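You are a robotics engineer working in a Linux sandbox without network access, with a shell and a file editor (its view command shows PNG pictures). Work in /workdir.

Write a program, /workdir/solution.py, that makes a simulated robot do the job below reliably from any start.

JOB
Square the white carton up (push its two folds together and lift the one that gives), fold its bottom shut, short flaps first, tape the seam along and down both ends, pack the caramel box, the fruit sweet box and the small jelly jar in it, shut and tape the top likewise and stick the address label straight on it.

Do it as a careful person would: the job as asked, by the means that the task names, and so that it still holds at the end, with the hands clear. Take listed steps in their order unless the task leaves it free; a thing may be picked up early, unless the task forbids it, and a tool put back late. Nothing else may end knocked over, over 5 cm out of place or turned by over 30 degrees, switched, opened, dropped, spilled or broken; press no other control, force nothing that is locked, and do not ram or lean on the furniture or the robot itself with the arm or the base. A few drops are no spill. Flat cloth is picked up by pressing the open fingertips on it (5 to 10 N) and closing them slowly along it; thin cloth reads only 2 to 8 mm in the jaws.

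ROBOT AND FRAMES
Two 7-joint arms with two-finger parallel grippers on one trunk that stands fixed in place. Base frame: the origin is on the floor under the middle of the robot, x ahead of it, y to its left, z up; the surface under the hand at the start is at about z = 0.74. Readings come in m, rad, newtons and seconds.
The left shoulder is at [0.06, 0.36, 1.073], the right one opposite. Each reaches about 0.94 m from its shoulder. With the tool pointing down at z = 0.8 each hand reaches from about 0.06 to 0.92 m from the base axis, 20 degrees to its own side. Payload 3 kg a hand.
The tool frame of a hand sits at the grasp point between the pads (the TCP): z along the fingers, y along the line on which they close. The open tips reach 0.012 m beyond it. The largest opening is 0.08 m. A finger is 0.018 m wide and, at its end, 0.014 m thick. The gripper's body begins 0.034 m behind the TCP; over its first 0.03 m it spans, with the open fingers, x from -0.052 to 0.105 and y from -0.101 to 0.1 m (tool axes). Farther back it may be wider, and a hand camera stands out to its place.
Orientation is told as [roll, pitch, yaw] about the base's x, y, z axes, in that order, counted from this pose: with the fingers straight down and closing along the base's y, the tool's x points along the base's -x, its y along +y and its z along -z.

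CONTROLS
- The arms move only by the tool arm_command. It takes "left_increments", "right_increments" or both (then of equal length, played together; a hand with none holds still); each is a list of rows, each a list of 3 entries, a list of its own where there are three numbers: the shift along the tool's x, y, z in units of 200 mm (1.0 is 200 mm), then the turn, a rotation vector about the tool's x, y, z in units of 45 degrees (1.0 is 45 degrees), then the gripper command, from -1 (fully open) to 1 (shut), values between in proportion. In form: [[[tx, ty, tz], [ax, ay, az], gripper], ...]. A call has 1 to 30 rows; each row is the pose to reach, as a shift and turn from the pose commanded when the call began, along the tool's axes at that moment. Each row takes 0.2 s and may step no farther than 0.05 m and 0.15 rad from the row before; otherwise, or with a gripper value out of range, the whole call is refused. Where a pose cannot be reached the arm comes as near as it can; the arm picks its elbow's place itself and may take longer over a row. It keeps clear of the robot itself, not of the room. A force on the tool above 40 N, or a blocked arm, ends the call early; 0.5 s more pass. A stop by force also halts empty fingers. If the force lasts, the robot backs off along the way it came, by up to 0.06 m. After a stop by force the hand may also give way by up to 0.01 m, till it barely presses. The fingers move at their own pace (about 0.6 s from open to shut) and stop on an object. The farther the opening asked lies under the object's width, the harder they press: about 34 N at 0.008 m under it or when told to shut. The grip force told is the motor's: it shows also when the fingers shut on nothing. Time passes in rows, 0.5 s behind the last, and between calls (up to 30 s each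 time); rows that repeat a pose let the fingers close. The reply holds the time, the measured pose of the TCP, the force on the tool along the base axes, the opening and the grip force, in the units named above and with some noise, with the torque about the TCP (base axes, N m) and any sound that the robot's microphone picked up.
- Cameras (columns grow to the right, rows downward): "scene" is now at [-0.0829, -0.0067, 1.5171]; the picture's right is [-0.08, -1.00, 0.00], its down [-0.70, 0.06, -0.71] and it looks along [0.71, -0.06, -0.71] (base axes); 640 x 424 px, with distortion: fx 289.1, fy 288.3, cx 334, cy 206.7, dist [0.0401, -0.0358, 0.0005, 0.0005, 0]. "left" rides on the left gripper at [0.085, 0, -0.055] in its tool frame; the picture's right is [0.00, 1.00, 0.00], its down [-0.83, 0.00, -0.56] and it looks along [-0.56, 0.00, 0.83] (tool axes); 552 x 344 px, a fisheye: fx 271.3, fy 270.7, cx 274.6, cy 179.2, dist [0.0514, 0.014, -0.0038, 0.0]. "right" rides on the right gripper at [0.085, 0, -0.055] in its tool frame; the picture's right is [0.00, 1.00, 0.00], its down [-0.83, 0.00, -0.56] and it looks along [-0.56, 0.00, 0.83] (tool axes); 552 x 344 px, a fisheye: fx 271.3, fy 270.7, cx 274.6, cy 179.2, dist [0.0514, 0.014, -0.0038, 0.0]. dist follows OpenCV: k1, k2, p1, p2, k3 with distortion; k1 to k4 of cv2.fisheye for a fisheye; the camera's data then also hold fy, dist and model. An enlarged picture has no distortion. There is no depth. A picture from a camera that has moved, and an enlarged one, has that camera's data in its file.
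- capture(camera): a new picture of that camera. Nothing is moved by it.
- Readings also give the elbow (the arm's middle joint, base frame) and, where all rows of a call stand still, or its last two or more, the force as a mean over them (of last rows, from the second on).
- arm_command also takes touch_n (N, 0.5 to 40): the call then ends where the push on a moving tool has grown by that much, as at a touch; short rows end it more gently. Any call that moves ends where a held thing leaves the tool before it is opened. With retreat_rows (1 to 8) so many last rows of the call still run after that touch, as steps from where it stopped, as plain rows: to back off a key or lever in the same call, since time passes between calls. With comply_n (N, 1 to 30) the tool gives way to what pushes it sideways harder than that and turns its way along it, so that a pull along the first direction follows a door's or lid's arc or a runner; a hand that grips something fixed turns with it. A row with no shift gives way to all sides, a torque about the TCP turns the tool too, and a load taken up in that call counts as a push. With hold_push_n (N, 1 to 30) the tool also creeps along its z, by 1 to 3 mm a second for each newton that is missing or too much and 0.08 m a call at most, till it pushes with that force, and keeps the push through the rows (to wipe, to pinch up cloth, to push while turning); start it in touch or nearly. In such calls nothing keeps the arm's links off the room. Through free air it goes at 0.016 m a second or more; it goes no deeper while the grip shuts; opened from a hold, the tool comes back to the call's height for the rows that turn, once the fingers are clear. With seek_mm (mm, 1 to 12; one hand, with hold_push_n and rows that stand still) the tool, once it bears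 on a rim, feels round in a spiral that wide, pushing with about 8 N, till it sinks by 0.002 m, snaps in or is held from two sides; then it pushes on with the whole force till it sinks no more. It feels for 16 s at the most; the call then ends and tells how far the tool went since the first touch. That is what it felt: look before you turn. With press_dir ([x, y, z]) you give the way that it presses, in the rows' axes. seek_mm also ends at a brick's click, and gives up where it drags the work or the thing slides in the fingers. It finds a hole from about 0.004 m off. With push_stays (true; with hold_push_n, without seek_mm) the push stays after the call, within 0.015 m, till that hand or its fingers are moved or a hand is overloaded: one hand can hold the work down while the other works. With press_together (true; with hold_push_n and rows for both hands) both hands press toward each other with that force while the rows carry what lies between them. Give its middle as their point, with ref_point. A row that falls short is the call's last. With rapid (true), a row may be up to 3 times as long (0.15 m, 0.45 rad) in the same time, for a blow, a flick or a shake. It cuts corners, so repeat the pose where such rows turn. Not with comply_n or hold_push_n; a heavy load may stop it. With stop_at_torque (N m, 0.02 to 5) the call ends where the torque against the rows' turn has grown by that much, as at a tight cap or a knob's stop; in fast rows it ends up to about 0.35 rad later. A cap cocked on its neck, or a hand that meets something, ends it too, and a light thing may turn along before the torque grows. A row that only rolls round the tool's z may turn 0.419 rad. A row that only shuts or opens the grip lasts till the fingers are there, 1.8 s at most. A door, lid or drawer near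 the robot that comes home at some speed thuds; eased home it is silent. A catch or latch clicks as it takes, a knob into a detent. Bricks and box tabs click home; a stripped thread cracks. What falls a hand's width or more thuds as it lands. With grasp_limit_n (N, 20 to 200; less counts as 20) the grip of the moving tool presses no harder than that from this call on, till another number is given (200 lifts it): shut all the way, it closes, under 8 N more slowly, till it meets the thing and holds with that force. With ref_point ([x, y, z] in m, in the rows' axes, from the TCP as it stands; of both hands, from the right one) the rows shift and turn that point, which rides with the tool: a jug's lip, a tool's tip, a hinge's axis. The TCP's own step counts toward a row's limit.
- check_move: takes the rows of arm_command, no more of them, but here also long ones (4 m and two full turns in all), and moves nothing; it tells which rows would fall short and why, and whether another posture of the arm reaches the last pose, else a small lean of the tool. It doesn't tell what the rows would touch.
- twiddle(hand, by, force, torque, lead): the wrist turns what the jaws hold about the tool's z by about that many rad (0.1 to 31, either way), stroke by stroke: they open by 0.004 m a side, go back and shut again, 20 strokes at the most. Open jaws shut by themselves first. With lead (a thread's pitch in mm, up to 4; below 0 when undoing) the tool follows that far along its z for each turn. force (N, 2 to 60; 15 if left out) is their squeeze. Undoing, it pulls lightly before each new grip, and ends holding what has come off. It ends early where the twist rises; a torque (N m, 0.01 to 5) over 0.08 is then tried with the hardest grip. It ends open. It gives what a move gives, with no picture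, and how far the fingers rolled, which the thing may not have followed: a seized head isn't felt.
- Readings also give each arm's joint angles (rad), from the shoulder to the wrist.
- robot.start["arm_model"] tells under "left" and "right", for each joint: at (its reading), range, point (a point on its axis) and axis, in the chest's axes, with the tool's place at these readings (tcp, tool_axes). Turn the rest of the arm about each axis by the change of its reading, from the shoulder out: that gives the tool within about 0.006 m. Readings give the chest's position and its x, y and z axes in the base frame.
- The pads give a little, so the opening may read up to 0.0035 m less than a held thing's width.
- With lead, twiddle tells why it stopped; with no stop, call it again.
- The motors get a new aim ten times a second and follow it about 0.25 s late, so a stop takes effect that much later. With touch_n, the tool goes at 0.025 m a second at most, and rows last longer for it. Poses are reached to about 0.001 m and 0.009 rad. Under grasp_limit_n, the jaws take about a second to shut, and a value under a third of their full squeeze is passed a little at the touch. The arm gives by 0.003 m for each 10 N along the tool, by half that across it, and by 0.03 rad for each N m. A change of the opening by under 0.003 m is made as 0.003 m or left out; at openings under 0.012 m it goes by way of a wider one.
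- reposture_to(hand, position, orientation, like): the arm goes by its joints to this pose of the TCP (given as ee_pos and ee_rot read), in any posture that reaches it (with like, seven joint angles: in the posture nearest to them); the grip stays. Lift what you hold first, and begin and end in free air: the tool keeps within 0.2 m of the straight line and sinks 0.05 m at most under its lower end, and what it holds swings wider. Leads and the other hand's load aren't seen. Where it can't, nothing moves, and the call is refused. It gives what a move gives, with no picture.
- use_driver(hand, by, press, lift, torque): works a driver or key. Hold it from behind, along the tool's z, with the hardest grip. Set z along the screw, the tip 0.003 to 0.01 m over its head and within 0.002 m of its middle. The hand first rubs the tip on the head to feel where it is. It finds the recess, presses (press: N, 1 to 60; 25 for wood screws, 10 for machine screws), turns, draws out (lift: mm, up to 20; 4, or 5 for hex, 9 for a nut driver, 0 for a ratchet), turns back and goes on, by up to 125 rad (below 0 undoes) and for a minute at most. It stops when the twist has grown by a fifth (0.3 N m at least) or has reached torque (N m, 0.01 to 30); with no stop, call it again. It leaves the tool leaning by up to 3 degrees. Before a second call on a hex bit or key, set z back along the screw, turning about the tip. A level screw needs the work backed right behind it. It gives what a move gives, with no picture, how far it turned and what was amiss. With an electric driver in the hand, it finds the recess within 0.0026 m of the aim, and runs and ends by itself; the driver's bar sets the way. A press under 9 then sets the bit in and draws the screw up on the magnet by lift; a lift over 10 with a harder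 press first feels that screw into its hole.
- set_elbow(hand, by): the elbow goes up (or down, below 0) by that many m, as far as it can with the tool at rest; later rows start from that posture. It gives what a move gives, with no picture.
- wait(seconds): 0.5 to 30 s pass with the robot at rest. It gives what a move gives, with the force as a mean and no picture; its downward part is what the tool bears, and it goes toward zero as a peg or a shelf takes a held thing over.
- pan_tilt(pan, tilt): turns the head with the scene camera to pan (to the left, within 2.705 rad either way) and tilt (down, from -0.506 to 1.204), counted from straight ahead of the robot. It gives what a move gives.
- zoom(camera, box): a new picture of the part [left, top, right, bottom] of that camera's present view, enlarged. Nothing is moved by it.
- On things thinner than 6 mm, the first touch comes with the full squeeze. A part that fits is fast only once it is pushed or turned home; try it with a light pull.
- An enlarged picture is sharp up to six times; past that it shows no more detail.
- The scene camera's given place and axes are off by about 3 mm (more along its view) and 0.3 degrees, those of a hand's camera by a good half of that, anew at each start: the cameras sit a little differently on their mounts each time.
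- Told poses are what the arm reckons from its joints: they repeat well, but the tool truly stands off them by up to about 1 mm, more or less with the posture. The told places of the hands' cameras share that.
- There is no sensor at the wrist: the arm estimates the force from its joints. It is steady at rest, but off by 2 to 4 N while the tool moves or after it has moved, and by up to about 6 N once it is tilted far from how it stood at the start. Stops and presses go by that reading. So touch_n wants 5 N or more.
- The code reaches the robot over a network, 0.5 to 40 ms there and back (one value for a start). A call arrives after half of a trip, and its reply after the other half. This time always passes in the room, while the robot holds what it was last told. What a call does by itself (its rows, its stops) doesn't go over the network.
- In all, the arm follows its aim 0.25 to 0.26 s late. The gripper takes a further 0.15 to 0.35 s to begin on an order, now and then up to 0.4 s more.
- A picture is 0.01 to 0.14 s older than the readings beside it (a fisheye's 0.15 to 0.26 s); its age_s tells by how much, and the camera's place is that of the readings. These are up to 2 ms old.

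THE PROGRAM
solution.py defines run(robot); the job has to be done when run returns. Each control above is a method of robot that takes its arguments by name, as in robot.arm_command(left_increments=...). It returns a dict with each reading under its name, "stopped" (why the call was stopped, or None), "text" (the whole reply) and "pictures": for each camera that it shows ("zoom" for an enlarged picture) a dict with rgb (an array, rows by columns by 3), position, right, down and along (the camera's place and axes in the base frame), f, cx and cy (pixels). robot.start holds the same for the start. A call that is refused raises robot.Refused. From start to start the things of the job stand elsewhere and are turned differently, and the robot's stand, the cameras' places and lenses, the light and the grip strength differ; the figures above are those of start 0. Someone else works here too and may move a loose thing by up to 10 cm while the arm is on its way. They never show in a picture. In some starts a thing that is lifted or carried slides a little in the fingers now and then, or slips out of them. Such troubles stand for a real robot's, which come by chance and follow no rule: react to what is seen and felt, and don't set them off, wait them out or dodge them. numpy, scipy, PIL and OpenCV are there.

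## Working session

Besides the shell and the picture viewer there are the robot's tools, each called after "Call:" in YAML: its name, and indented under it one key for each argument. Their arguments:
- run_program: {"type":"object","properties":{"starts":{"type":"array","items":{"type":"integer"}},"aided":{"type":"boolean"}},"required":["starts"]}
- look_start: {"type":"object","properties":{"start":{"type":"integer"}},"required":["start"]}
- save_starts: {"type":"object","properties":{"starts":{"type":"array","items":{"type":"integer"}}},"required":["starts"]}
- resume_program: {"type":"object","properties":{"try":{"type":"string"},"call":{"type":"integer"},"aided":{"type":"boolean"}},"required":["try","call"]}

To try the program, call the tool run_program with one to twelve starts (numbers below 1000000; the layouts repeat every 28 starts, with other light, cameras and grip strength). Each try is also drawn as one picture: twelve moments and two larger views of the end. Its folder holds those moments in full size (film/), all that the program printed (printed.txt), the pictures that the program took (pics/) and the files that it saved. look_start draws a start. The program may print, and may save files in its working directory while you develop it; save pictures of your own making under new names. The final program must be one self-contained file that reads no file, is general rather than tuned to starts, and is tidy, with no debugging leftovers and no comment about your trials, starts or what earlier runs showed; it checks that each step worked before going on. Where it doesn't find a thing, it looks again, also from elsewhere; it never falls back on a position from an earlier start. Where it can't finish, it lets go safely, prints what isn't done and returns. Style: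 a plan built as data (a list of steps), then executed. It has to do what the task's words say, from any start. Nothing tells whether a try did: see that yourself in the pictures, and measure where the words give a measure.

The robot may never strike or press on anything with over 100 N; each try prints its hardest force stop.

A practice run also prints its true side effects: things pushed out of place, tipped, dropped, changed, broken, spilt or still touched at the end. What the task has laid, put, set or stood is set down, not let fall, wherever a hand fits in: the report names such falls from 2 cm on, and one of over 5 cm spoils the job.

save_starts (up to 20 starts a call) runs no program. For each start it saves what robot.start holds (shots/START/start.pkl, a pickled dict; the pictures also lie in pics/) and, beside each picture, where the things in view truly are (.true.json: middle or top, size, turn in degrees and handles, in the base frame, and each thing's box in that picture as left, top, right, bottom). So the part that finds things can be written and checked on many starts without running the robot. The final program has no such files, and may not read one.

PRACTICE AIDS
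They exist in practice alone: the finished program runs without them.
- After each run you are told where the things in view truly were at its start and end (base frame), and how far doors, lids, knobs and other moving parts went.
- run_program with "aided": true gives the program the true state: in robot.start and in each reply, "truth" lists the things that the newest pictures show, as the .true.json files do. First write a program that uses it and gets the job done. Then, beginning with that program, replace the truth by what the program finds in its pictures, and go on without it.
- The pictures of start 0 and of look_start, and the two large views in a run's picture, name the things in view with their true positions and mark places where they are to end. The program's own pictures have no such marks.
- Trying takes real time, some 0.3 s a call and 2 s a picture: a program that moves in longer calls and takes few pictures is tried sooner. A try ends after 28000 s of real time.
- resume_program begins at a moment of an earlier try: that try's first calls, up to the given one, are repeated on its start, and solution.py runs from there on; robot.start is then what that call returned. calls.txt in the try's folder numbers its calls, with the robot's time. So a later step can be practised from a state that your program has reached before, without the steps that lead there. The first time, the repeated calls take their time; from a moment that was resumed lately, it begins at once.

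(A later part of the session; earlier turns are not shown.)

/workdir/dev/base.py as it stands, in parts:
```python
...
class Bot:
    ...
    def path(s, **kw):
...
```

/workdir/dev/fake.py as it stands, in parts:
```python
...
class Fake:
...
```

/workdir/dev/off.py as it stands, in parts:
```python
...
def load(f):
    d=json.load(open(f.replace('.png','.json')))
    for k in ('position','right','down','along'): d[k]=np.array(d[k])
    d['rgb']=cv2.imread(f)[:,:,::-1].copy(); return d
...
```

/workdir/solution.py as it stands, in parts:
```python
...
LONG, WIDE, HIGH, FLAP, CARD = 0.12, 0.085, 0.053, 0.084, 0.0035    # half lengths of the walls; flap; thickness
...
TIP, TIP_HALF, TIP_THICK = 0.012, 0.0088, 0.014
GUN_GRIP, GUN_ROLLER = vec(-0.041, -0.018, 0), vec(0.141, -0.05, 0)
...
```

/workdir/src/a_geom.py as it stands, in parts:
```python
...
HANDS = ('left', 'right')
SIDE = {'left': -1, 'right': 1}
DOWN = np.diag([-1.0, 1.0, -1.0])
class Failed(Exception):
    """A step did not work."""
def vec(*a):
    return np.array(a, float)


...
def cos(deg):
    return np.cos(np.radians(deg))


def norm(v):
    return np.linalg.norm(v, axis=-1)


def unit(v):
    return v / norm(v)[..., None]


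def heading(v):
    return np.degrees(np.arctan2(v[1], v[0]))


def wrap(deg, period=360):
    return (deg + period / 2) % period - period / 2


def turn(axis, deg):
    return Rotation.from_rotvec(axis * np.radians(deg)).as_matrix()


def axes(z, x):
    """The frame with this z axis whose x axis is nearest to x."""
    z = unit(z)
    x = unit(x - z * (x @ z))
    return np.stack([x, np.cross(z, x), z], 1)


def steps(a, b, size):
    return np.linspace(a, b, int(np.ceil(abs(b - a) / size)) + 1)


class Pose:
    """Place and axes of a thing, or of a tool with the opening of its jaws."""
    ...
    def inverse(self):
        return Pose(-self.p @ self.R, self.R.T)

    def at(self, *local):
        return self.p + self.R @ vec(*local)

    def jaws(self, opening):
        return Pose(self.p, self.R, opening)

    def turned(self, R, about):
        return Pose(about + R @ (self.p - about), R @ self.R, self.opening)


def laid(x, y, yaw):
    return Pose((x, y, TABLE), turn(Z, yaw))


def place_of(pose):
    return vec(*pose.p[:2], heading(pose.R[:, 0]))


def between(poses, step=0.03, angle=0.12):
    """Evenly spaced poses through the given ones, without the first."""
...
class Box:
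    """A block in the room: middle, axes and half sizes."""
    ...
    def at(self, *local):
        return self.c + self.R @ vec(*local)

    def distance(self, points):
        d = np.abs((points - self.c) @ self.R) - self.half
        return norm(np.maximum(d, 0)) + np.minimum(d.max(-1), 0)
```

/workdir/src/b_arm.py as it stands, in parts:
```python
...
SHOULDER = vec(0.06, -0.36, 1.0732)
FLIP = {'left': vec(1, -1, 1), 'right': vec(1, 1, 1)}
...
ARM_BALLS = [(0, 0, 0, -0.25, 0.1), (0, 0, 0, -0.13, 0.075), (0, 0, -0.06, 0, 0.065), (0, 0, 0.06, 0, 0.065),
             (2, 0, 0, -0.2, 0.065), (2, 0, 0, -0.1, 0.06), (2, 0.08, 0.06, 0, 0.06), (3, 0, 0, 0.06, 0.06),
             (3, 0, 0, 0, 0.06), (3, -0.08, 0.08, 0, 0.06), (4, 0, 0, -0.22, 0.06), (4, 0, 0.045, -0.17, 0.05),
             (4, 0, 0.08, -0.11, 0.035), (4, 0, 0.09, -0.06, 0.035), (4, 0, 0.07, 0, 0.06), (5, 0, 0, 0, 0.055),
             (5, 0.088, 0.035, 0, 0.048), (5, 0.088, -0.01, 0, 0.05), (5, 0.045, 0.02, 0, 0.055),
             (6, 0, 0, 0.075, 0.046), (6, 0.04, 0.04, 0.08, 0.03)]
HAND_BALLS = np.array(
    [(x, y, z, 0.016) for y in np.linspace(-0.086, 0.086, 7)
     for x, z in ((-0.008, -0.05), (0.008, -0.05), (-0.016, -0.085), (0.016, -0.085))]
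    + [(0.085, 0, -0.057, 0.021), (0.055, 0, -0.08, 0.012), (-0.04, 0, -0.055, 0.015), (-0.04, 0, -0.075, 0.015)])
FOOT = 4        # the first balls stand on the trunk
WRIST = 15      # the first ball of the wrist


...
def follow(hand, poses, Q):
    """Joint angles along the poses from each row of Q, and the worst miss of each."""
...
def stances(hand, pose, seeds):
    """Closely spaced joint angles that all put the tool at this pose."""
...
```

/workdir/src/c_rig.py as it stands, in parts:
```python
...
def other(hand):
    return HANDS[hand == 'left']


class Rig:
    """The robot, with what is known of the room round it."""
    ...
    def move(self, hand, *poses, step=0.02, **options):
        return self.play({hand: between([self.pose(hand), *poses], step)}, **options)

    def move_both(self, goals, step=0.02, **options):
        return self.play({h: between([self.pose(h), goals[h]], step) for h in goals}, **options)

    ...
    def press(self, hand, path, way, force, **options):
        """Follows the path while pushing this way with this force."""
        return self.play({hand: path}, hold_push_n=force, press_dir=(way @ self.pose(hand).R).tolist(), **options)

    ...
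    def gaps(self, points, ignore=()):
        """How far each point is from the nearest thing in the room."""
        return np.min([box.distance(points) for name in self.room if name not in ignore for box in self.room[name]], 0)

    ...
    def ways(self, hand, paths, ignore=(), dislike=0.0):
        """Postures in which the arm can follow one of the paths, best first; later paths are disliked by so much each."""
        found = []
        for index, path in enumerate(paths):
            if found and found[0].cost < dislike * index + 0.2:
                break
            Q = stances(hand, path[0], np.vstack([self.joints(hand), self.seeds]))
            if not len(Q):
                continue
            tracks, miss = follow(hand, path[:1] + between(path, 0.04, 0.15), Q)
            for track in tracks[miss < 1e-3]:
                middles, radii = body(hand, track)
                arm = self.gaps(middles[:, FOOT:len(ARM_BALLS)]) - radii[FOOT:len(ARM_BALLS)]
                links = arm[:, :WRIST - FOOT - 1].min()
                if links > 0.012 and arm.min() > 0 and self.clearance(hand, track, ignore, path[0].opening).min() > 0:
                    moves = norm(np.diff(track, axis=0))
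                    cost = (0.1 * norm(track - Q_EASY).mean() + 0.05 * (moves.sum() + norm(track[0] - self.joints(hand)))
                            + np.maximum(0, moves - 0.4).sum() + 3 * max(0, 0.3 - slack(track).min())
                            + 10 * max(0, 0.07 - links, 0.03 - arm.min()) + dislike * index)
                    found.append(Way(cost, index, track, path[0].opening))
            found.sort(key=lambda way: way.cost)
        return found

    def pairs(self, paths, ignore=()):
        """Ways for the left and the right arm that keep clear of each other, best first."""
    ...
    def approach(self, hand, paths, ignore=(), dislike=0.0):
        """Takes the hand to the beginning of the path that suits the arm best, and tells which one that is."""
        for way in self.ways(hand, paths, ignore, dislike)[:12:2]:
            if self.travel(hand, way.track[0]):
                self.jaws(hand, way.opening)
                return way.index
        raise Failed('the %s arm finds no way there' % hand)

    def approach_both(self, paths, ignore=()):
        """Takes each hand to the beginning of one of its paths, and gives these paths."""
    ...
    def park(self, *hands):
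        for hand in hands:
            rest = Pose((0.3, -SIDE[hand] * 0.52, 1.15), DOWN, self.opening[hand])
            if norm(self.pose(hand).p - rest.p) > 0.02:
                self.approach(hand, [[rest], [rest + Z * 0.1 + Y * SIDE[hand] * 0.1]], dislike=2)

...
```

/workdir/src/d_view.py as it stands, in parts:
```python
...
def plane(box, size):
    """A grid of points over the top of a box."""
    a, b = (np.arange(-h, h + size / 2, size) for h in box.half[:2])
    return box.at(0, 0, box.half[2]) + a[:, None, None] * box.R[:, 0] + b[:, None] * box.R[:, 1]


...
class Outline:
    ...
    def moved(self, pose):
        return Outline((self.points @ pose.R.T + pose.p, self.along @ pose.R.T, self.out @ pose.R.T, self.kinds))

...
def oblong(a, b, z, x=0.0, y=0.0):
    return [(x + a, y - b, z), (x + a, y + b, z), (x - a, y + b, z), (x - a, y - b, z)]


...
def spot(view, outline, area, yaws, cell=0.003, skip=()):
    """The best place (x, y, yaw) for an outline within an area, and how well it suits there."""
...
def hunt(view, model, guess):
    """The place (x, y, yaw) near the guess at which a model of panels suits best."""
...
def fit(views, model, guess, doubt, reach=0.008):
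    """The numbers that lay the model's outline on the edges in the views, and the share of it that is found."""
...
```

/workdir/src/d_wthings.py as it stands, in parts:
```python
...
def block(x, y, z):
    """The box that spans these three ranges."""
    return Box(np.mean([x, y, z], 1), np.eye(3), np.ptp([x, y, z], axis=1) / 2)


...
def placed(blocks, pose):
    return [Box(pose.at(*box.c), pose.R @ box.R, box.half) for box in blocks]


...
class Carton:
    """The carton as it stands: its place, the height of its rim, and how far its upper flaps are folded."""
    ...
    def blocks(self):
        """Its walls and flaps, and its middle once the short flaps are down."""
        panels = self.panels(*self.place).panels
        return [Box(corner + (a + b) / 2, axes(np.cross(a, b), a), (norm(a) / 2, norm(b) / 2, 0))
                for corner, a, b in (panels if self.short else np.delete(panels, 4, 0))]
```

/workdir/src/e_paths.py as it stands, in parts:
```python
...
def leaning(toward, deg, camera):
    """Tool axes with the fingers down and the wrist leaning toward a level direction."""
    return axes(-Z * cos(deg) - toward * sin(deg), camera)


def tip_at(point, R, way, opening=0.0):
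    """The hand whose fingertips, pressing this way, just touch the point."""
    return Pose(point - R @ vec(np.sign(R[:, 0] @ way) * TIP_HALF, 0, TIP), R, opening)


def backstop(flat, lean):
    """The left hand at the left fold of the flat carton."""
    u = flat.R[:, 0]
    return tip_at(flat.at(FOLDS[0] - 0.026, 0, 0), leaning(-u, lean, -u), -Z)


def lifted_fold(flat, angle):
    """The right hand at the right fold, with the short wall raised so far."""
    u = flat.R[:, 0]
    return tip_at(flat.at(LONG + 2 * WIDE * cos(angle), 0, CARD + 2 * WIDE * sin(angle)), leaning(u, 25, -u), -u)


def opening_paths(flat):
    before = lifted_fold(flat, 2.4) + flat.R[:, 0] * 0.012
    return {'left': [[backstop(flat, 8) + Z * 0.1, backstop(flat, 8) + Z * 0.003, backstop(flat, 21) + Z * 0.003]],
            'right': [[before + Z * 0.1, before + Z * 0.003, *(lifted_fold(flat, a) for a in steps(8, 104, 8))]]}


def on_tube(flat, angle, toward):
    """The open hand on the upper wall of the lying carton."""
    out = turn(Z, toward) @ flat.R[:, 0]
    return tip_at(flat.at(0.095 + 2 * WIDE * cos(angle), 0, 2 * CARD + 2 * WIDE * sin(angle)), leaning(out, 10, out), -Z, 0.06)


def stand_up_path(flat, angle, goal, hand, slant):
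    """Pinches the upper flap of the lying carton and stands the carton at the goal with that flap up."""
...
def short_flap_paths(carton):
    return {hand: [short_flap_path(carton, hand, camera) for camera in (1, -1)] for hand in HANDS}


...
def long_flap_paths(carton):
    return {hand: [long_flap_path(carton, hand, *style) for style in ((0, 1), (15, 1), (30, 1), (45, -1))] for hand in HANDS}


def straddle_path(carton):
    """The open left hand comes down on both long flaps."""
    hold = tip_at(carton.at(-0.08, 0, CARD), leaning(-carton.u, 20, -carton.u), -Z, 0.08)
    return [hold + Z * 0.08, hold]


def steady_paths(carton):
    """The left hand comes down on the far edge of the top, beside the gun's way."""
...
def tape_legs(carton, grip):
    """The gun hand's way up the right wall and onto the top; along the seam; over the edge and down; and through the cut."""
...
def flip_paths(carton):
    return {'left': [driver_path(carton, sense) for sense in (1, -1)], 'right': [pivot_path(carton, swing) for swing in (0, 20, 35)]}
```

```bash
cd /workdir && cat > src/f_job.py <<'E'
# ---------------------------------------------------------------- finding and handling things

BOTTOM_UP, UPRIGHT = 2 * HIGH + FLAP, 2 * HIGH + CARD    # heights of the carton's rim


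class Job:
    """What is known of the things on the table, and the ways of finding and handling them."""

    def __init__(self, robot):
        self.rig = Rig(robot)
        self.places = {}
        self.carton = None
        self.held = {}

    def note(self, name, place):
        self.places[name] = vec(*place)
        self.rig.room[name] = placed(THINGS[name].blocks, laid(*place))

    def note_carton(self, place, rim, short=0.0, long=0.0):
        self.carton = Carton(place, rim, short, long)
        self.rig.room['carton'] = self.carton.blocks()

    def find(self, name, views, area, sure=0.45):
        """Looks for a thing within an area of these views; tells whether it is there."""
        thing = THINGS[name]
        others = [box for n in THINGS if n not in (name, 'table') for box in self.rig.room.get(n, [])]
        place, score, view = max(((*spot(view, thing.outline, area, thing.yaws, thing.cell, others), view) for view in views),
                                 key=lambda found: found[1])
        place, share = fit([view], lambda *at: thing.outline.moved(laid(*at)), place, vec(0.01, 0.01, 5))
        self.log('find', name, place, score, share)
        if score < sure or share < 0.4:
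            return False
        self.note(name, place)
        return True

    def log(self, *words):
        pass

    def search(self, *names):
        """Looks for things all over the table: with the head first, then with the hands."""
        rig = self.rig
        rig.park(*HANDS)
        whole = rig.view('scene')
        if 'table' not in self.places and not self.find('table', [whole], Box((0.88, 0, 0), np.eye(3), (0.2, 0.4, 0)), 0.3):
            raise Failed('the table is not to be seen')
        table = laid(*self.places['table'])
        for name in names:
            rig.room.pop(name, None)

        def vantages():
            yield [whole] + [rig.view('scene', [table.at(*p) for p in oblong(0.33, 0.45, 0, -0.07, y)]) for y in (0.25, -0.25)]
            for y in (0.45, 0.15, -0.15, -0.45):
                hand = HANDS[y < 0]
                self.aim(hand, table.at(-0.15, y, 0), 0.4)
                yield [rig.view(hand)]

        for views in vantages():
            names = [name for name in names if not self.find(name, views, Box(
                table.at(0.1 if name == 'leaflet' else -0.1, 0, 0), table.R, (0.16 if name == 'leaflet' else 0.28, 0.68, 0)))]
            if not names:
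                return
        raise Failed('the %s is not to be seen' % names[0])

    def aim(self, hand, target, far):
        """Points a hand's camera down at the target."""
        outs = [turn(Z, -SIDE[hand] * a) @ X for a in (140, 110, 170, 80)]
        self.rig.approach(hand, [[Pose(target + out * (0.56 * far - 0.085) + Z * (0.83 * far - 0.055), axes(-Z, out), 0.08)]
                                 for out in outs], dislike=0.15)

    def reach_for(self, hand, name, paths, dislike=0.0):
        """Takes the hand to a thing and looks at it from there, till it lies as expected; gives the path that was chosen."""
        for _ in range(4):
            expected = self.places[name]
            index = self.rig.approach(hand, paths(laid(*expected)), [name], dislike)
            if not self.find(name, [self.rig.view(hand)], Box((*expected[:2], 0), np.eye(3), (0.13, 0.13, 0))):
                self.search(name)
                continue
            swing = wrap(self.places[name][2] - expected[2], 180) * (name != JAR)
            self.note(name, (*self.places[name][:2], expected[2] + swing))
            if norm(self.places[name][:2] - expected[:2]) < 0.025 and abs(swing) < 8:
                return index, paths(laid(*self.places[name]))[index]
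        raise Failed('the %s does not stay where it is' % name)

    def sight(self, hands=HANDS):
        """Measures where the standing carton is."""
        rig = self.rig
        for _ in range(3):
            carton, views = self.carton, []
            for hand in hands:
                self.aim(hand, carton.at(0, 0, -0.03), 0.4)
            views = [rig.view(hand) for hand in hands]
            values, share = fit(views, carton.panels, [*carton.place, 0, 0, 0, 0, 0], vec(0.02, 0.02, 8, 4, 4, 4, 4, 4), 0.024)
            self.log('sight', values, share)
            if share > 0.6:
                self.note_carton(values[:3], carton.rim, carton.short, carton.long)
                return values[3:]
            rig.park(*HANDS)
            self.note_carton(hunt(rig.view('scene'), carton.panels, carton.place), carton.rim, carton.short, carton.long)
        raise Failed('the carton does not stand as it should')

    def lower(self, hand, goal, beyond=0.0, force=8):
        """Lowers the hand to the goal or till it touches; tells how far above the goal it ended."""
        rig = self.rig
        if rig.pose(hand).p[2] < goal.p[2] + 0.012 or not rig.move(hand, goal + Z * 0.01, step=0.005, touch_n=12):
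            rig.move(hand, goal - Z * beyond, step=0.002, touch_n=force)
        return rig.pose(hand).p[2] - goal.p[2]

    def rise(self, hand, by):
        self.rig.move(hand, self.rig.pose(hand) + Z * by)

    def slide(self, hand, name, goal, point, force):
        """Presses the fingertips on this point of a thing and slides it over the table to the goal."""
        def paths(pose):
            touches = [tip_at(vec(*point), leaning(out, lean, -out), -Z, 0.06)
                       for lean in (0, 25) for a in range(0, 360, 45) for out in [turn(Z, a) @ X]]
            return [[pose @ t + Z * 0.16, pose @ t + Z * 0.003, laid(*goal) @ t + Z * 0.003, laid(*goal) @ t + Z * 0.16] for t in touches]

        rig = self.rig
        for _ in range(4):
            _, (over, start, end, away) = self.reach_for(hand, name, paths, 0.02)
            if norm(end.p - start.p) < 0.012 and abs(wrap(self.places[name][2] - goal[2])) < 6:
                return
            rig.move(hand, start + Z * 0.015)
            self.lower(hand, start, 0.012, 6)
            rig.press(hand, [rig.pose(hand)] * 4, -Z, force)
            rig.press(hand, between([rig.pose(hand), end + Z * (rig.pose(hand).p - end.p)[2]], 0.006, 0.03), -Z, force)
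            self.note(name, goal)
            rig.move(hand, away)
        raise Failed('the %s does not slide along' % name)

    def take(self, hand, name, grips, width, force, balls, dislike=0.0):
        """Picks a thing up with one of these grips, and tells with which."""
        rig = self.rig
        for _ in range(4):
            index, (over, grip) = self.reach_for(hand, name, lambda pose: [[above(pose @ g), pose @ g] for g in grips], dislike)
            rig.move(hand, over, between([over, grip], 0.011)[4])
            if self.lower(hand, grip) < 0.004:
                rig.jaws(hand, 0, grasp_limit_n=force)
                if abs(rig.width(hand) - width) < 0.007:
                    rig.move(hand, grip.jaws(0) + Z * 0.01, over.jaws(0), step=0.01)
                    if abs(rig.width(hand) - width) < 0.007:
                        del rig.room[name]
                        self.held[hand] = name, grips[index]
                        rig.load[hand] = [(*grips[index].inverse().at(*ball[:3]), ball[3]) for ball in balls]
                        return grips[index]
            rig.jaws(hand, grip.opening)
            rig.move(hand, over)
        raise Failed('the %s cannot be gripped' % name)

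    def let_go(self, hand, opening):
        self.rig.jaws(hand, opening)
        self.rig.load[hand] = []
        del self.held[hand]

    def put(self, hand, places):
        """Sets what the hand holds down at one of these places on the table."""
        name, grip = self.held[hand]
        paths = [[above(goal), goal + Z * 0.012] for place in places for goal in [laid(*place) @ grip.jaws(0)]]
        index = self.rig.approach(hand, paths, dislike=0.02)
        over, near = paths[index]
        self.rig.move(hand, near, step=0.01)
        self.lower(hand, near - Z * 0.012, 0.001)
        self.let_go(hand, grip.opening)
        self.note(name, places[index])
        self.rig.move(hand, over.jaws(grip.opening))


def above(grip):
    """Where a hand waits before it goes to this grip."""
    return grip + unit(Z - grip.R[:, 2]) * 0.1


E
cat > src/g_steps.py <<'E'
# ---------------------------------------------------------------- the steps

def footprint(pose, x, y):
    """Points just over the table that fill these ranges."""
    return plane(placed([block(x, y, (0.01, 0.01))], pose)[0], 0.02).reshape(-1, 3)


def survey(job):
    job.search(*list(THINGS)[1:])
    job.gun_home = job.places['tape gun']


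def gun_berth(job, ignore=()):
    """The nearest place to the gun's own at which the hand has room round its handle."""
    rig, home = job.rig, job.gun_home
    ignore = ['table', 'tape gun', *ignore]
    balls = np.vstack([[(*GUN_GRIP.at(*ball[:3]), ball[3] + 0.014) for ball in HAND_BALLS], GUN_BALLS])
    for shift in sorted(product(steps(-0.1, 0.1, 0.01), steps(-0.1, 0.1, 0.01), [0]), key=norm):
        pose = laid(*(home + shift))
        if (rig.gaps(balls[:, :3] @ pose.R.T + pose.p, ignore) > balls[:, 3]).all():
            if rig.ways('right', [[above(pose @ GUN_GRIP), pose @ GUN_GRIP]], ['arm', *ignore]):
                return home + shift
    raise Failed('there is no room to grip the tape gun')


def bench_cost(job, place):
    """How awkward all the work is with the carton at this place."""
    rig, cost = job.rig, 0
    for rim, stage in product((BOTTOM_UP, UPRIGHT), range(5)):
        carton = Carton(place, rim, 90 * (stage > 0), 90 * (stage > 1))
        rig.room['carton'] = carton.blocks()
        rig.load['right'] = [(*GUN_GRIP.inverse().at(*ball[:3]), ball[3]) for ball in GUN_BALLS] if stage in (2, 3) else []
        legs = tape_legs(carton, GUN_GRIP)
        if stage == 4 and rim == UPRIGHT:
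            break
        paths = [short_flap_paths(carton), long_flap_paths(carton), {'left': [straddle_path(carton)], 'right': [legs[0]]},
                 {'left': steady_paths(carton), 'right': [sum(legs, [])]}, flip_paths(carton)][stage]
        pair = next(rig.pairs(paths, ['carton']), None)
        cost += sum(way.cost for way in pair) if pair else np.inf
        if np.isinf(cost):
            job.log('bench', place, rim, stage)
            break
    rig.load['right'] = []
    del rig.room['carton']
    return cost


def plan_places(job):
    """Chooses where the carton is opened and where it stands for the rest of the work."""
    rig, table, lying = job.rig, laid(*job.places['table']), job.places['flat carton']
    room, along = dict(rig.room), heading(table.R[:, 0]) - 90
    try:
        for name in (*GOODS, 'flat carton'):
            del rig.room[name]
        rig.room['tape gun'] = room['tape gun'] + placed(THINGS['tape gun'].blocks, laid(*gun_berth(job)))
        benches = [vec(*table.at(depth - 0.373, y, 0)[:2], yaw)
                   for depth, y, yaw in product((0.1, 0.125, 0.15), steps(-0.3, 0.4, 0.04), (-38, -45, -52, -59, -66))]
        benches = sorted((b for b in benches if rig.gaps(footprint(laid(*b), (-0.13, 0.13), (-0.09, 0.09)), ['table']).min() > 0.04),
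                         key=lambda b: norm((b - (0.57, 0.06, -53)) / (0.04, 0.08, 9)))
        rated = islice(((cost, b) for b in benches[:60] for cost in [bench_cost(job, b)] if np.isfinite(cost)), 5)
        cost, job.bench = min(rated, key=lambda found: found[0], default=(None, None))
        if job.bench is None:
            raise Failed('there is no place where both arms can work on the carton')
        rig.room['tape gun'] = room['tape gun']

        def gap(place, x, y):
            return rig.gaps(footprint(laid(*place), x, (-y, y)), ['table']).min()

        least = min(0.012, gap(lying, FOLDS, 0.14)) - 0.004
        flats = [vec(*table.at(depth - 0.373, y, 0)[:2], along + yaw)
                 for depth, y, yaw in product(steps(0.11, 0.23, 0.02), steps(-0.1, 0.36, 0.015), (-8, 0, 8, 16))]
        for job.flat in sorted(flats, key=lambda place: norm((place - lying) / (1, 1, 150))):
            flat = laid(*job.flat)
            if (gap(job.flat, (-0.26, 0.41), 0.11) > 0.005
                    and all(gap(lying + (job.flat - lying) * k, FOLDS, 0.14) > least for k in steps(0.1, 1, 0.1))
                    and next(rig.pairs(opening_paths(flat)), None) and stand_up_ways(rig, flat, 90, job.bench)):
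                job.log('places', job.bench, cost, job.flat, lying)
                return
        raise Failed('there is no room to open the carton')
    finally:
        rig.room = room


def stand_up_ways(rig, flat, angle, bench):
    """The hands that can stand the carton up, best first, each with its paths."""
    found = []
    for hand in HANDS:
        paths = [stand_up_path(flat, angle, bench, hand, slant) for slant in (0, 15, -15)]
        found += [(way.cost, hand, paths) for way in rig.ways(hand, paths, ['arm', 'carton'], 0.1)[:1]]
    return sorted(found)


def goods_grip(name, yaw=0, pitch=0, roll=0, offset=0.0, play=0.02):
    _, width, height = GOODS[name]
    return Pose((offset, 0, height - (0.01 if name == JAR else 0.002)), turn(Z, yaw) @ turn(X, roll) @ turn(Y, pitch) @ DOWN, width + play)


def take_goods(job, name, grips, dislike):
    length, width, height = GOODS[name]
    balls = [(x, 0, height / 2 + 0.008, width / 2 + 0.006) for x in np.linspace(-1, 1, 3) * (length - width) / 2]
    return job.take('left', name, grips, width - 0.002, 20, balls, dislike)


def clear_goods(job):
    """Sets aside the goods that lie in the way, or so far off or so near another that they could not be packed from there."""
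    rig, table, lying = job.rig, laid(*job.places['table']), job.places['flat carton']
    needed = np.vstack([footprint(laid(*job.flat), (-0.26, 0), (-0.11, 0.11)), footprint(laid(*job.bench), (-0.26, 0.2), (-0.14, 0.14)),
                        *(footprint(laid(*(lying + (job.flat - lying) * k)), FOLDS, (-0.14, 0.14)) for k in (0, 0.5, 1))])

    def suits(name, place, margin):
        length, width, _ = GOODS[name] / 2
        own = footprint(laid(*place), (-length, length), (-width, width))
        return (norm(own[:, None] - needed).min() > margin and rig.gaps(own, ['table', name]).min() > 0.025 + margin
                and norm(place[:2] - (SHOULDER * FLIP['left'])[:2]) < 0.77 - margin)

    for name in (JAR, CARAMEL, FRUIT):
        if not suits(name, job.places[name], 0.015):
            slants = product((0, 22, -22, 45), (0,) if name == JAR else (0, 12, -12))
            grips = [goods_grip(name, yaw, pitch, roll, offset, play)
                     for play in (0.02, 0.01) for pitch, roll in sorted(slants, key=lambda s: abs(s[0]) + 4 * abs(s[1]))
                     for offset in ((0,) if name == JAR else (0, 0.025, -0.025)) for yaw in range(0, 360, 30 if name == JAR else 180)]
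            spots = [vec(*table.at(x, y, 0)[:2], heading(table.R[:, 0]) + yaw)
                     for x, y, yaw in product(steps(-0.3, 0.1, 0.025), steps(0.1, 0.64, 0.025), (0, 45, -45))]
            spots = list(islice((s for s in sorted(spots, key=lambda s: norm((s - job.places[name])[:2])) if suits(name, s, 0.03)), 12))
            job.log('spots', name, len(spots), spots[:1])
            if not spots:
                raise Failed('there is no room to set the %s aside' % name)
            take_goods(job, name, grips, 0.03)
            job.put('left', [spot + (0, 0, flip) for spot in spots for flip in (0, 180)])


def slide_carton(job):
    job.slide('left', 'flat carton', job.flat, (0.085, 0, 0.012), 7)


def open_carton(job):
    """Pushes the folds together, lifts the right one, and bends the carton past square so that it stays square."""
    rig = job.rig
    rig.approach_both(opening_paths(laid(*job.places['flat carton'])), ['flat carton'])
    outline = THINGS['flat carton'].outline
    place, share = fit([rig.view(hand) for hand in HANDS], lambda *at: outline.moved(laid(*at)), job.places['flat carton'],
                       vec(0.01, 0.01, 5), 0.016)
    job.log('find', 'flat carton', place, 0, share)
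    flat = laid(*place)
    u = flat.R[:, 0]
    rig.move_both({hand: paths[0][1] + Z * 0.005 for hand, paths in opening_paths(flat).items()}, 0.01)
    job.lower('left', backstop(flat, 8), 0.004, 6)
    rig.move('right', lifted_fold(flat, 2.4) + u * 0.012, step=0.004)
    rig.move('right', lifted_fold(flat, 2.4) - u * 0.025, step=0.003, touch_n=8)
    flat = flat + u * ((rig.pose('right').p - lifted_fold(flat, 2.4).p) @ u)
    job.log('pushed', (flat.p - laid(*place).p) @ u)
    rig.press('right', [lifted_fold(flat, 2.4)] * 5 + [lifted_fold(flat, a) for a in np.geomspace(2.6, 18, 25)], -u, 17)
    job.log('lifted', (rig.pose('right').p - lifted_fold(flat, 18).p) @ u)
    if (rig.pose('right').p - lifted_fold(flat, 18).p) @ u > 0.003:
        raise Failed('the fold does not give')
    rig.play({'right': [lifted_fold(flat, a) for a in steps(19, 65, 1.6)]})
    job.log('65')
    rig.move('left', rig.pose('left').turned(turn(flat.R[:, 1], -13), rig.pose('left').at(TIP_HALF, 0, TIP)))
    rig.play({'right': [lifted_fold(flat, a) for a in steps(66, 104, 1.6)]})
    job.log('104')
    rig.play({'right': [lifted_fold(flat, a) for a in steps(104, 60, 2)]})
    job.log('60')
    job.places['tube'] = vec(*place_of(flat), 74)
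    del rig.room['flat carton']
    rig.move_both({'left': rig.pose('left') + Z * 0.03 - u * 0.02, 'right': rig.pose('right') + Z * 0.03 + u * 0.02})


def sight_tube(job):
    """Measures where the opened carton lies and how far it is open."""
    rig, guess = job.rig, job.places['tube']
    rig.room['carton'] = placed([block((-0.135, 0.13 + 2 * WIDE * max(0, cos(guess[3]))), (-0.14, 0.14), (0, 0.18))], laid(*guess[:3]))
    for hand in HANDS:
        job.aim(hand, laid(*guess[:3]).at(0, 0, 0.12), 0.4)
    values, share = fit([rig.view(hand) for hand in HANDS], lying_tube, guess, vec(0.02, 0.02, 8, 10), 0.03)
    job.log('tube', values, share)
    job.places['tube'] = values
    return laid(*values[:3]), values[3]


def square_carton(job):
    rig = job.rig
    for _ in range(4):
        flat, angle = sight_tube(job)
        if angle > 87:
            return
        rig.park('left')
        turns = (0, -30, 30, -60)
        toward = turns[rig.approach('right', [[on_tube(flat, angle, t) + Z * 0.03, *(on_tube(flat, a, t) for a in steps(angle, 134, 10))]
                                              for t in turns], ['carton'], 0.1)]
        job.lower('right', on_tube(flat, angle, toward), 0.002, 5)
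        job.log('on')
        sunk = Z * (rig.pose('right').p - on_tube(flat, angle, toward).p)[2]
        rig.press('right', [rig.pose('right')] * 3 + [on_tube(flat, a, toward) + sunk for a in steps(angle, 114, 2)], -Z, 6)
        job.log('114')
        rig.play({'right': [on_tube(flat, a, toward) for a in steps(116, 134, 1)]}, touch_n=12)
        job.log('134')
        rig.play({'right': [on_tube(flat, a, toward) + Z * 0.0002 * (134 - a) for a in steps(134, 80, 1.2)]})
        job.rise('right', 0.03)
        job.places['tube'][3] = 92
    raise Failed('the carton does not stay square')


def stand_carton_up(job):
    rig = job.rig
    flat, angle = laid(*job.places['tube'][:3]), job.places['tube'][3]
    ways = stand_up_ways(rig, flat, angle, job.bench)
    if not ways:
        raise Failed('no arm can stand the carton up')
    _, hand, paths = ways[0]
    rig.park(other(hand))
    _, pinch, *carry, down = paths[rig.approach(hand, paths, ['carton'], 0.1)]
    rig.move(hand, pinch, step=0.01)
    rig.jaws(hand, 0, grasp_limit_n=20)
    job.log('pinch', hand, rig.width(hand))
    rig.move(hand, *carry, step=0.012)
    job.log('carried', rig.width(hand))
    job.lower(hand, down, 0.006, 5)
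    job.log('down')
    rig.jaws(hand, 0.03)
    job.rise(hand, 0.06)
    job.note_carton(job.bench, BOTTOM_UP)


def fold_short_flaps(job):
    rig = job.rig
    job.sight()
    carton = job.carton
    paths = rig.approach_both(short_flap_paths(carton), ['carton'])
    rig.play({hand: between(path, 0.006) for hand, path in paths.items()}, touch_n=20)
    job.log('folded')
    rig.play({hand: path[:8:-1] for hand, path in paths.items()})
    rig.move_both({hand: rig.pose(hand) + carton.u * SIDE[hand] * 0.07 + Z * 0.02 for hand in HANDS})
    job.note_carton(carton.place, carton.rim, 92)


def fold_long_flaps(job):
    rig = job.rig
    job.sight()
    carton = job.carton
    paths = rig.approach_both(long_flap_paths(carton), ['carton'])
    rig.play({hand: between(path, 0.006) for hand, path in paths.items()}, touch_n=18)
    job.log('folded')
    rig.play({hand: path[:7:-1] for hand, path in paths.items()})
    rig.move_both({hand: rig.pose(hand) - carton.w * SIDE[hand] * 0.03 + Z * 0.04 for hand in HANDS})
    job.note_carton(carton.place, carton.rim, 92, 50)


E
cat > src/h_plan.py <<'E'
# ---------------------------------------------------------------- the plan

PLAN = [
    ('look the table over', survey),
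    ('choose where to work', plan_places),
    ('set the goods aside', clear_goods),
    ('slide the flat carton clear', slide_carton),
    ('open the carton', open_carton),
    ('square the carton', square_carton),
    ('stand the carton bottom up', stand_carton_up),
    ('fold the short bottom flaps', fold_short_flaps),
    ('fold the long bottom flaps', fold_long_flaps),
]


def run(robot):
    job = Job(robot)
    for done, (what, step, *arguments) in enumerate(PLAN):
        try:
            step(job, *arguments)
        except (Failed, robot.Refused) as why:
            print('Could not %s: %s.' % (what, why))
            print('Not done: %s.' % '; '.join(entry[0] for entry in PLAN[done:]))
            return
E
cat > dev/t_plan.py <<'E'
exec(open('/workdir/dev/fake.py').read())
L=pickle.load(open('/workdir/dev/layouts.pkl','rb'))
def mkjob(s):
    job=Job(Fake())
    for n,p in L[s].items(): job.note({'gun':'tape gun'}.get(n,n),p)
    job.gun_home=job.places['tape gun']; return job
if __name__=='__main__':
  for s in map(int,sys.argv[1:]):
    job=mkjob(s); fails=[]; out=[]
    job.log=lambda *a: fails.append('%d%s'%(a[3],'bu'[a[2]<0.15])) if a[0]=='bench' else out.append(' '.join(str(np.round(x,2)) for x in a[1:4]))
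    t=time.time()
    try: plan_places(job)
    except Failed as e: out.append(str(e))
    print(s,*out,'berth',(gun_berth(job,['flat carton'])-job.gun_home)[:2].round(2),{f:fails.count(f) for f in set(fails)},'%.0fs'%(time.time()-t),flush=True)
E
export OMP_NUM_THREADS=1; (timeout 560 python3 dev/t_plan.py $(seq 0 13) > /tmp/f1 2>&1 & timeout 560 python3 dev/t_plan.py $(seq 14 27) > /tmp/f2 2>&1; wait); cat /tmp/f1 /tmp/f2 | sed 's/  */ /g'
```

```text
0 there is no place where both arms can work on the carton berth [-0.02 0.02] {'0b': 60} 33s
1 there is no place where both arms can work on the carton berth [-0.02 0.06] {'0b': 60} 30s
2 there is no place where both arms can work on the carton berth [0. 0.07] {'0b': 60} 28s
3 there is no place where both arms can work on the carton berth [0. 0.07] {'0b': 60} 31s
4 there is no place where both arms can work on the carton berth [0. 0.] {'0b': 60} 25s
5 there is no place where both arms can work on the carton berth [0. 0.03] {'0b': 60} 24s
6 there is no place where both arms can work on the carton berth [0. 0.01] {'0b': 60} 34s
7 there is no place where both arms can work on the carton berth [0.02 0.03] {'0b': 60} 30s
8 there is no place where both arms can work on the carton berth [0. 0.07] {'0b': 60} 33s
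9 there is no place where both arms can work on the carton berth [0.02 0.04] {'0b': 60} 34s
10 there is no place where both arms can work on the carton berth [0.01 0.04] {'0b': 60} 32s
11 there is no place where both arms can work on the carton berth [0. 0.02] {'0b': 60} 29s
12 there is no place where both arms can work on the carton berth [-0.03 0.06] {'0b': 60} 23s
13 there is no place where both arms can work on the carton berth [0. 0.07] {'0b': 60} 29s
14 there is no place where both arms can work on the carton berth [0. 0.07] {'0b': 60} 34s
15 there is no place where both arms can work on the carton berth [0.03 0.06] {'0b': 60} 33s
16 there is no place where both arms can work on the carton berth [0. 0.] {'0b': 60} 34s
17 there is no place where both arms can work on the carton berth [0. 0.04] {'0b': 60} 34s
18 there is no place where both arms can work on the carton berth [0. 0.04] {'0b': 60} 27s
19 there is no place where both arms can work on the carton berth [0. 0.07] {'0b': 60} 31s
20 there is no place where both arms can work on the carton berth [0. 0.] {'0b': 60} 34s
21 there is no place where both arms can work on the carton berth [-0.03 0.06] {'0b': 60} 27s
22 there is no place where both arms can work on the carton berth [0.03 0.06] {'0b': 60} 33s
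23 there is no place where both arms can work on the carton berth [0. 0.01] {'0b': 60} 30s
24 there is no place where both arms can work on the carton berth [0. 0.07] {'0b': 60} 34s
25 there is no place where both arms can work on the carton berth [0. 0.] {'0b': 60} 29s
26 there is no place where both arms can work on the carton berth [-0.03 0.06] {'0b': 60} 26s
27 there is no place where both arms can work on the carton berth [0. 0.01] {'0b': 60} 25s
```

```bash
cd /workdir && cat > /tmp/a.py <<'E'
__name__='x'; exec(open('/workdir/dev/t_plan.py').read())
job=mkjob(0); rig=job.rig
for n in (*GOODS,'flat carton'): del rig.room[n]
c=Carton((0.59,0.06,-52),BOTTOM_UP); rig.room['carton']=c.blocks()
P=short_flap_paths(c)
W={h:rig.ways(h,P[h],['arm','carton']) for h in HANDS}
print({h:(len(W[h]),W[h][0].cost if W[h] else 0) for h in W})
for h in HANDS:
    Q=stances(h,P[h][0][0],rig.seeds); t,m=follow(h,P[h][0],Q); t=t[m<1e-3]; print(len(t))
    mid,r=rig.balls(h,t[len(t)//2])
    print({n:round(float(min((b.distance(mid[:,FOOT:])-r[FOOT:]).min() for b in rig.room[n])),3) for n in rig.room})
E
python3 /tmp/a.py
```

```text
{'left': (0, 0), 'right': (0, 0)}
55
{'table': 0.141, 'stand': -0.019, 'leaflet': 0.38, 'tape gun': 0.399, 'label': 0.528, 'carton': -0.016}
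34
{'table': 0.137, 'stand': 0.248, 'leaflet': 0.251, 'tape gun': 0.157, 'label': 0.276, 'carton': -0.016}
```

```bash
cd /workdir && python3 - <<'E'
s=open('src/b_arm.py').read()
s=s.replace("(5, 0.088, 0.035, 0, 0.048), (5, 0.088, -0.01, 0, 0.05), (5, 0.045, 0.02, 0, 0.055),","(5, 0.045, 0.02, 0, 0.055), (5, 0.088, 0.035, 0, 0.048), (5, 0.088, -0.01, 0, 0.05),")
s=s.replace("WRIST = 15      # the first ball of the wrist\n","WRIST = 14      # the first ball of the wrist\nFLANGE = 17     # the first ball that stays with the tool in any posture\n")
open('src/b_arm.py','w').write(s)
s=open('src/c_rig.py').read()
s=s.replace("FOOT:len(ARM_BALLS)","FOOT:FLANGE").replace("WRIST - FOOT - 1]","WRIST - FOOT]")
open('src/c_rig.py','w').write(s)
E
export OMP_NUM_THREADS=1; (timeout 570 python3 dev/t_plan.py $(seq 0 13) > /tmp/f1 2>&1 & timeout 570 python3 dev/t_plan.py $(seq 14 27) > /tmp/f2 2>&1; wait); cat /tmp/f1 /tmp/f2 | sed 's/  */ /g; s/berth [^]]*]//'
```

```text
0 there is no place where both arms can work on the carton  {'1b': 60} 121s
1 [ 0.58 0.17 -66. ] 7.3 [ 0.57 0.22 -85.26]  {'0b': 1, '3b': 10, '1b': 47} 147s
2 [ 0.61 0.24 -52. ] 6.62 [ 0.64 0.33 -84.93]  {'0b': 8, '3b': 22, '1b': 26, '4b': 3} 163s
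14 there is no place where both arms can work on the carton  {'1b': 60} 126s
15 there is no place where both arms can work on the carton  {'1b': 52, '0b': 8} 91s
16 there is no place where both arms can work on the carton  {'1b': 60} 128s
17 there is no place where both arms can work on the carton  {'1b': 52, '0b': 8} 94s
18 there is no place where both arms can work on the carton  {'1b': 22, '3b': 4, '0b': 34} 74s
```

```bash
cd /workdir && cat > /tmp/a.py <<'E'
__name__='x'; exec(open('/workdir/dev/t_plan.py').read())
job=mkjob(0); rig=job.rig
for n in (*GOODS,'flat carton'): del rig.room[n]
def table(P):
    W={h:rig.ways(h,P[h],['arm','carton']) for h in HANDS}
    print({h:[sum(w.index==i for w in W[h]) for i in range(len(P[h]))] for h in W})
    B={h:[(w,*rig.balls(h,w.track[np.linspace(0,len(w.track)-1,20).astype(int)],w.opening)) for w in W[h][::3]] for h in W}
    G=np.full((len(P['left']),len(P['right'])),-1.)
    for l,a,ra in B['left']:
        for r,b,rb in B['right']: G[l.index,r.index]=max(G[l.index,r.index],(norm(a[:,:,None]-b[:,None])-ra[:,None]-rb).min())
    print(G.round(3).T)
for pl in ((0.59,0.06,-52),(0.6,0.18,-45)):
    rig.load['right']=[]
    c=Carton(pl,BOTTOM_UP,90); rig.room['carton']=c.blocks(); table(long_flap_paths(c))
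    c=Carton(pl,BOTTOM_UP,90,90); rig.room['carton']=c.blocks()
    rig.load['right'] = [(*GUN_GRIP.inverse().at(*ball[:3]), ball[3]) for ball in GUN_BALLS]
    table({'left':steady_paths(c),'right':[sum(tape_legs(c,GUN_GRIP),[])]})
E
python3 /tmp/a.py
```

```text
{'left': [56, 48, 62, 54], 'right': [53, 0, 0, 0]}
[[-0.059 -0.026  0.005  0.001]
 [-1.    -1.    -1.    -1.   ]
 [-1.    -1.    -1.    -1.   ]
 [-1.    -1.    -1.    -1.   ]]
{'left': [55, 50, 60, 73, 46, 61], 'right': [11]}
[[-0.013  0.018  0.026  0.014 -0.018  0.023]]
{'left': [72, 51, 66, 58], 'right': [32, 0, 0, 0]}
[[-0.059 -0.026  0.005  0.001]
 [-1.    -1.    -1.    -1.   ]
 [-1.    -1.    -1.    -1.   ]
 [-1.    -1.    -1.    -1.   ]]
{'left': [60, 73, 60, 65, 66, 63], 'right': [5]}
[[-0.016  0.012  0.015  0.014 -0.018  0.023]]
```

```bash
cd /workdir && cat >> /tmp/a.py <<'E'
rig.load['right']=[]
c=Carton((0.59,0.06,-52),BOTTOM_UP,90); rig.room['carton']=c.blocks()
for p in long_flap_paths(c)['right']:
    Q=stances('right',p[0],rig.seeds); print(len(Q), p[0].p.round(2))
    if len(Q): t,m=follow('right',p,Q); print(np.sort(m)[:4].round(4), t[m.argmin()][[0,-1]].round(2))
E
python3 /tmp/a.py | tail -12
```

```text
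79 [ 0.49 -0.02  0.99]
[0. 0. 0. 0.] [[ 0.68  0.11 -0.01  2.15  0.    0.88  0.01]
 [ 0.68  0.41 -0.01  1.85  0.01  0.89  0.  ]]
88 [ 0.49 -0.02  0.99]
[0. 0. 0. 0.] [[ 0.67  0.02  0.    2.36 -0.    0.5   0.01]
 [ 0.67  0.31  0.    2.08 -0.    0.49  0.01]]
115 [ 0.49 -0.02  0.99]
[0. 0. 0. 0.] [[ 0.62 -0.    0.04  2.53 -0.03  0.09  0.03]
 [ 0.64  0.28  0.02  2.26 -0.06  0.08  0.06]]
108 [ 0.49 -0.02  0.99]
[0. 0. 0. 0.] [[ 2.19 -1.73 -1.49  2.53 -2.22  1.26 -2.18]
 [ 2.39 -1.73 -1.56  2.26 -2.29  1.17 -2.21]]
```

```bash
cd /workdir && sed -i 's/if found and found\[0\].cost < dislike \* index + 0.2:/if dislike and found and found[0].cost < dislike * index + 0.1:/' src/c_rig.py && sed -i 's/if np.isfinite(cost)), 5)/if np.isfinite(cost)), 3)/' src/g_steps.py
export OMP_NUM_THREADS=1; (timeout 575 python3 dev/t_plan.py $(seq 0 13) > /tmp/f1 2>&1 & timeout 575 python3 dev/t_plan.py $(seq 14 27) > /tmp/f2 2>&1; wait); cat /tmp/f1 /tmp/f2 | sed 's/  */ /g; s/berth [^]]*]//'
```

```text
0 [ 0.59 0.09 -52. ] 5.88 [ 0.64 0.14 -73.51]  {} 31s
1 [ 0.57 0.09 -59. ] 5.98 [ 0.57 0.22 -85.26]  {'4b': 14, '3b': 5} 136s
2 [ 0.61 0.24 -52. ] 6.62 [ 0.64 0.33 -84.93]  {'4b': 17, '0b': 1, '3b': 17} 189s
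14 [ 0.57 0.04 -52. ] 5.87 [ 0.58 0.09 -103.88]  {} 31s
15 [ 0.65 0.02 -52. ] 7.05 [ 0.67 -0.07 -106.86]  {} 28s
16 [ 0.6 0.08 -52. ] 5.91 [ 0.68 0.02 -92.93]  {} 31s
17 [ 0.66 -0.03 -52. ] 7.31 [ 0.7 -0.07 -103.15]  {} 28s
18 [ 0.67 0.08 -59. ] 6.59 [ 0.69 0.16 -104.19]  {'4b': 2} 36s
19 [ 0.61 0.1 -52. ] 5.93 [ 0.63 0.14 -91.83]  {'4b': 6} 64s
20 [ 0.58 0.06 -52. ] 5.85 [ 0.55 -0.05 -80.18]  {} 31s
21 [ 0.6 0.25 -52. ] 6.78 [ 0.6 0.29 -89.75]  {'4b': 12, '3b': 15} 151s
22 [ 0.59 0.1 -52. ] 5.88 [ 0.62 0.09 -107.25]  {} 30s
23 [ 0.6 0.07 -52. ] 5.9 [ 0.6 0.23 -79.44]  {} 30s
24 [ 0.63 0.05 -52. ] 6.31 [ 0.63 -0.08 -110.51]  {} 30s
25 [ 0.58 0.13 -52. ] 5.9 [ 0.61 0.23 -94.81]  {'4b': 7} 70s
```

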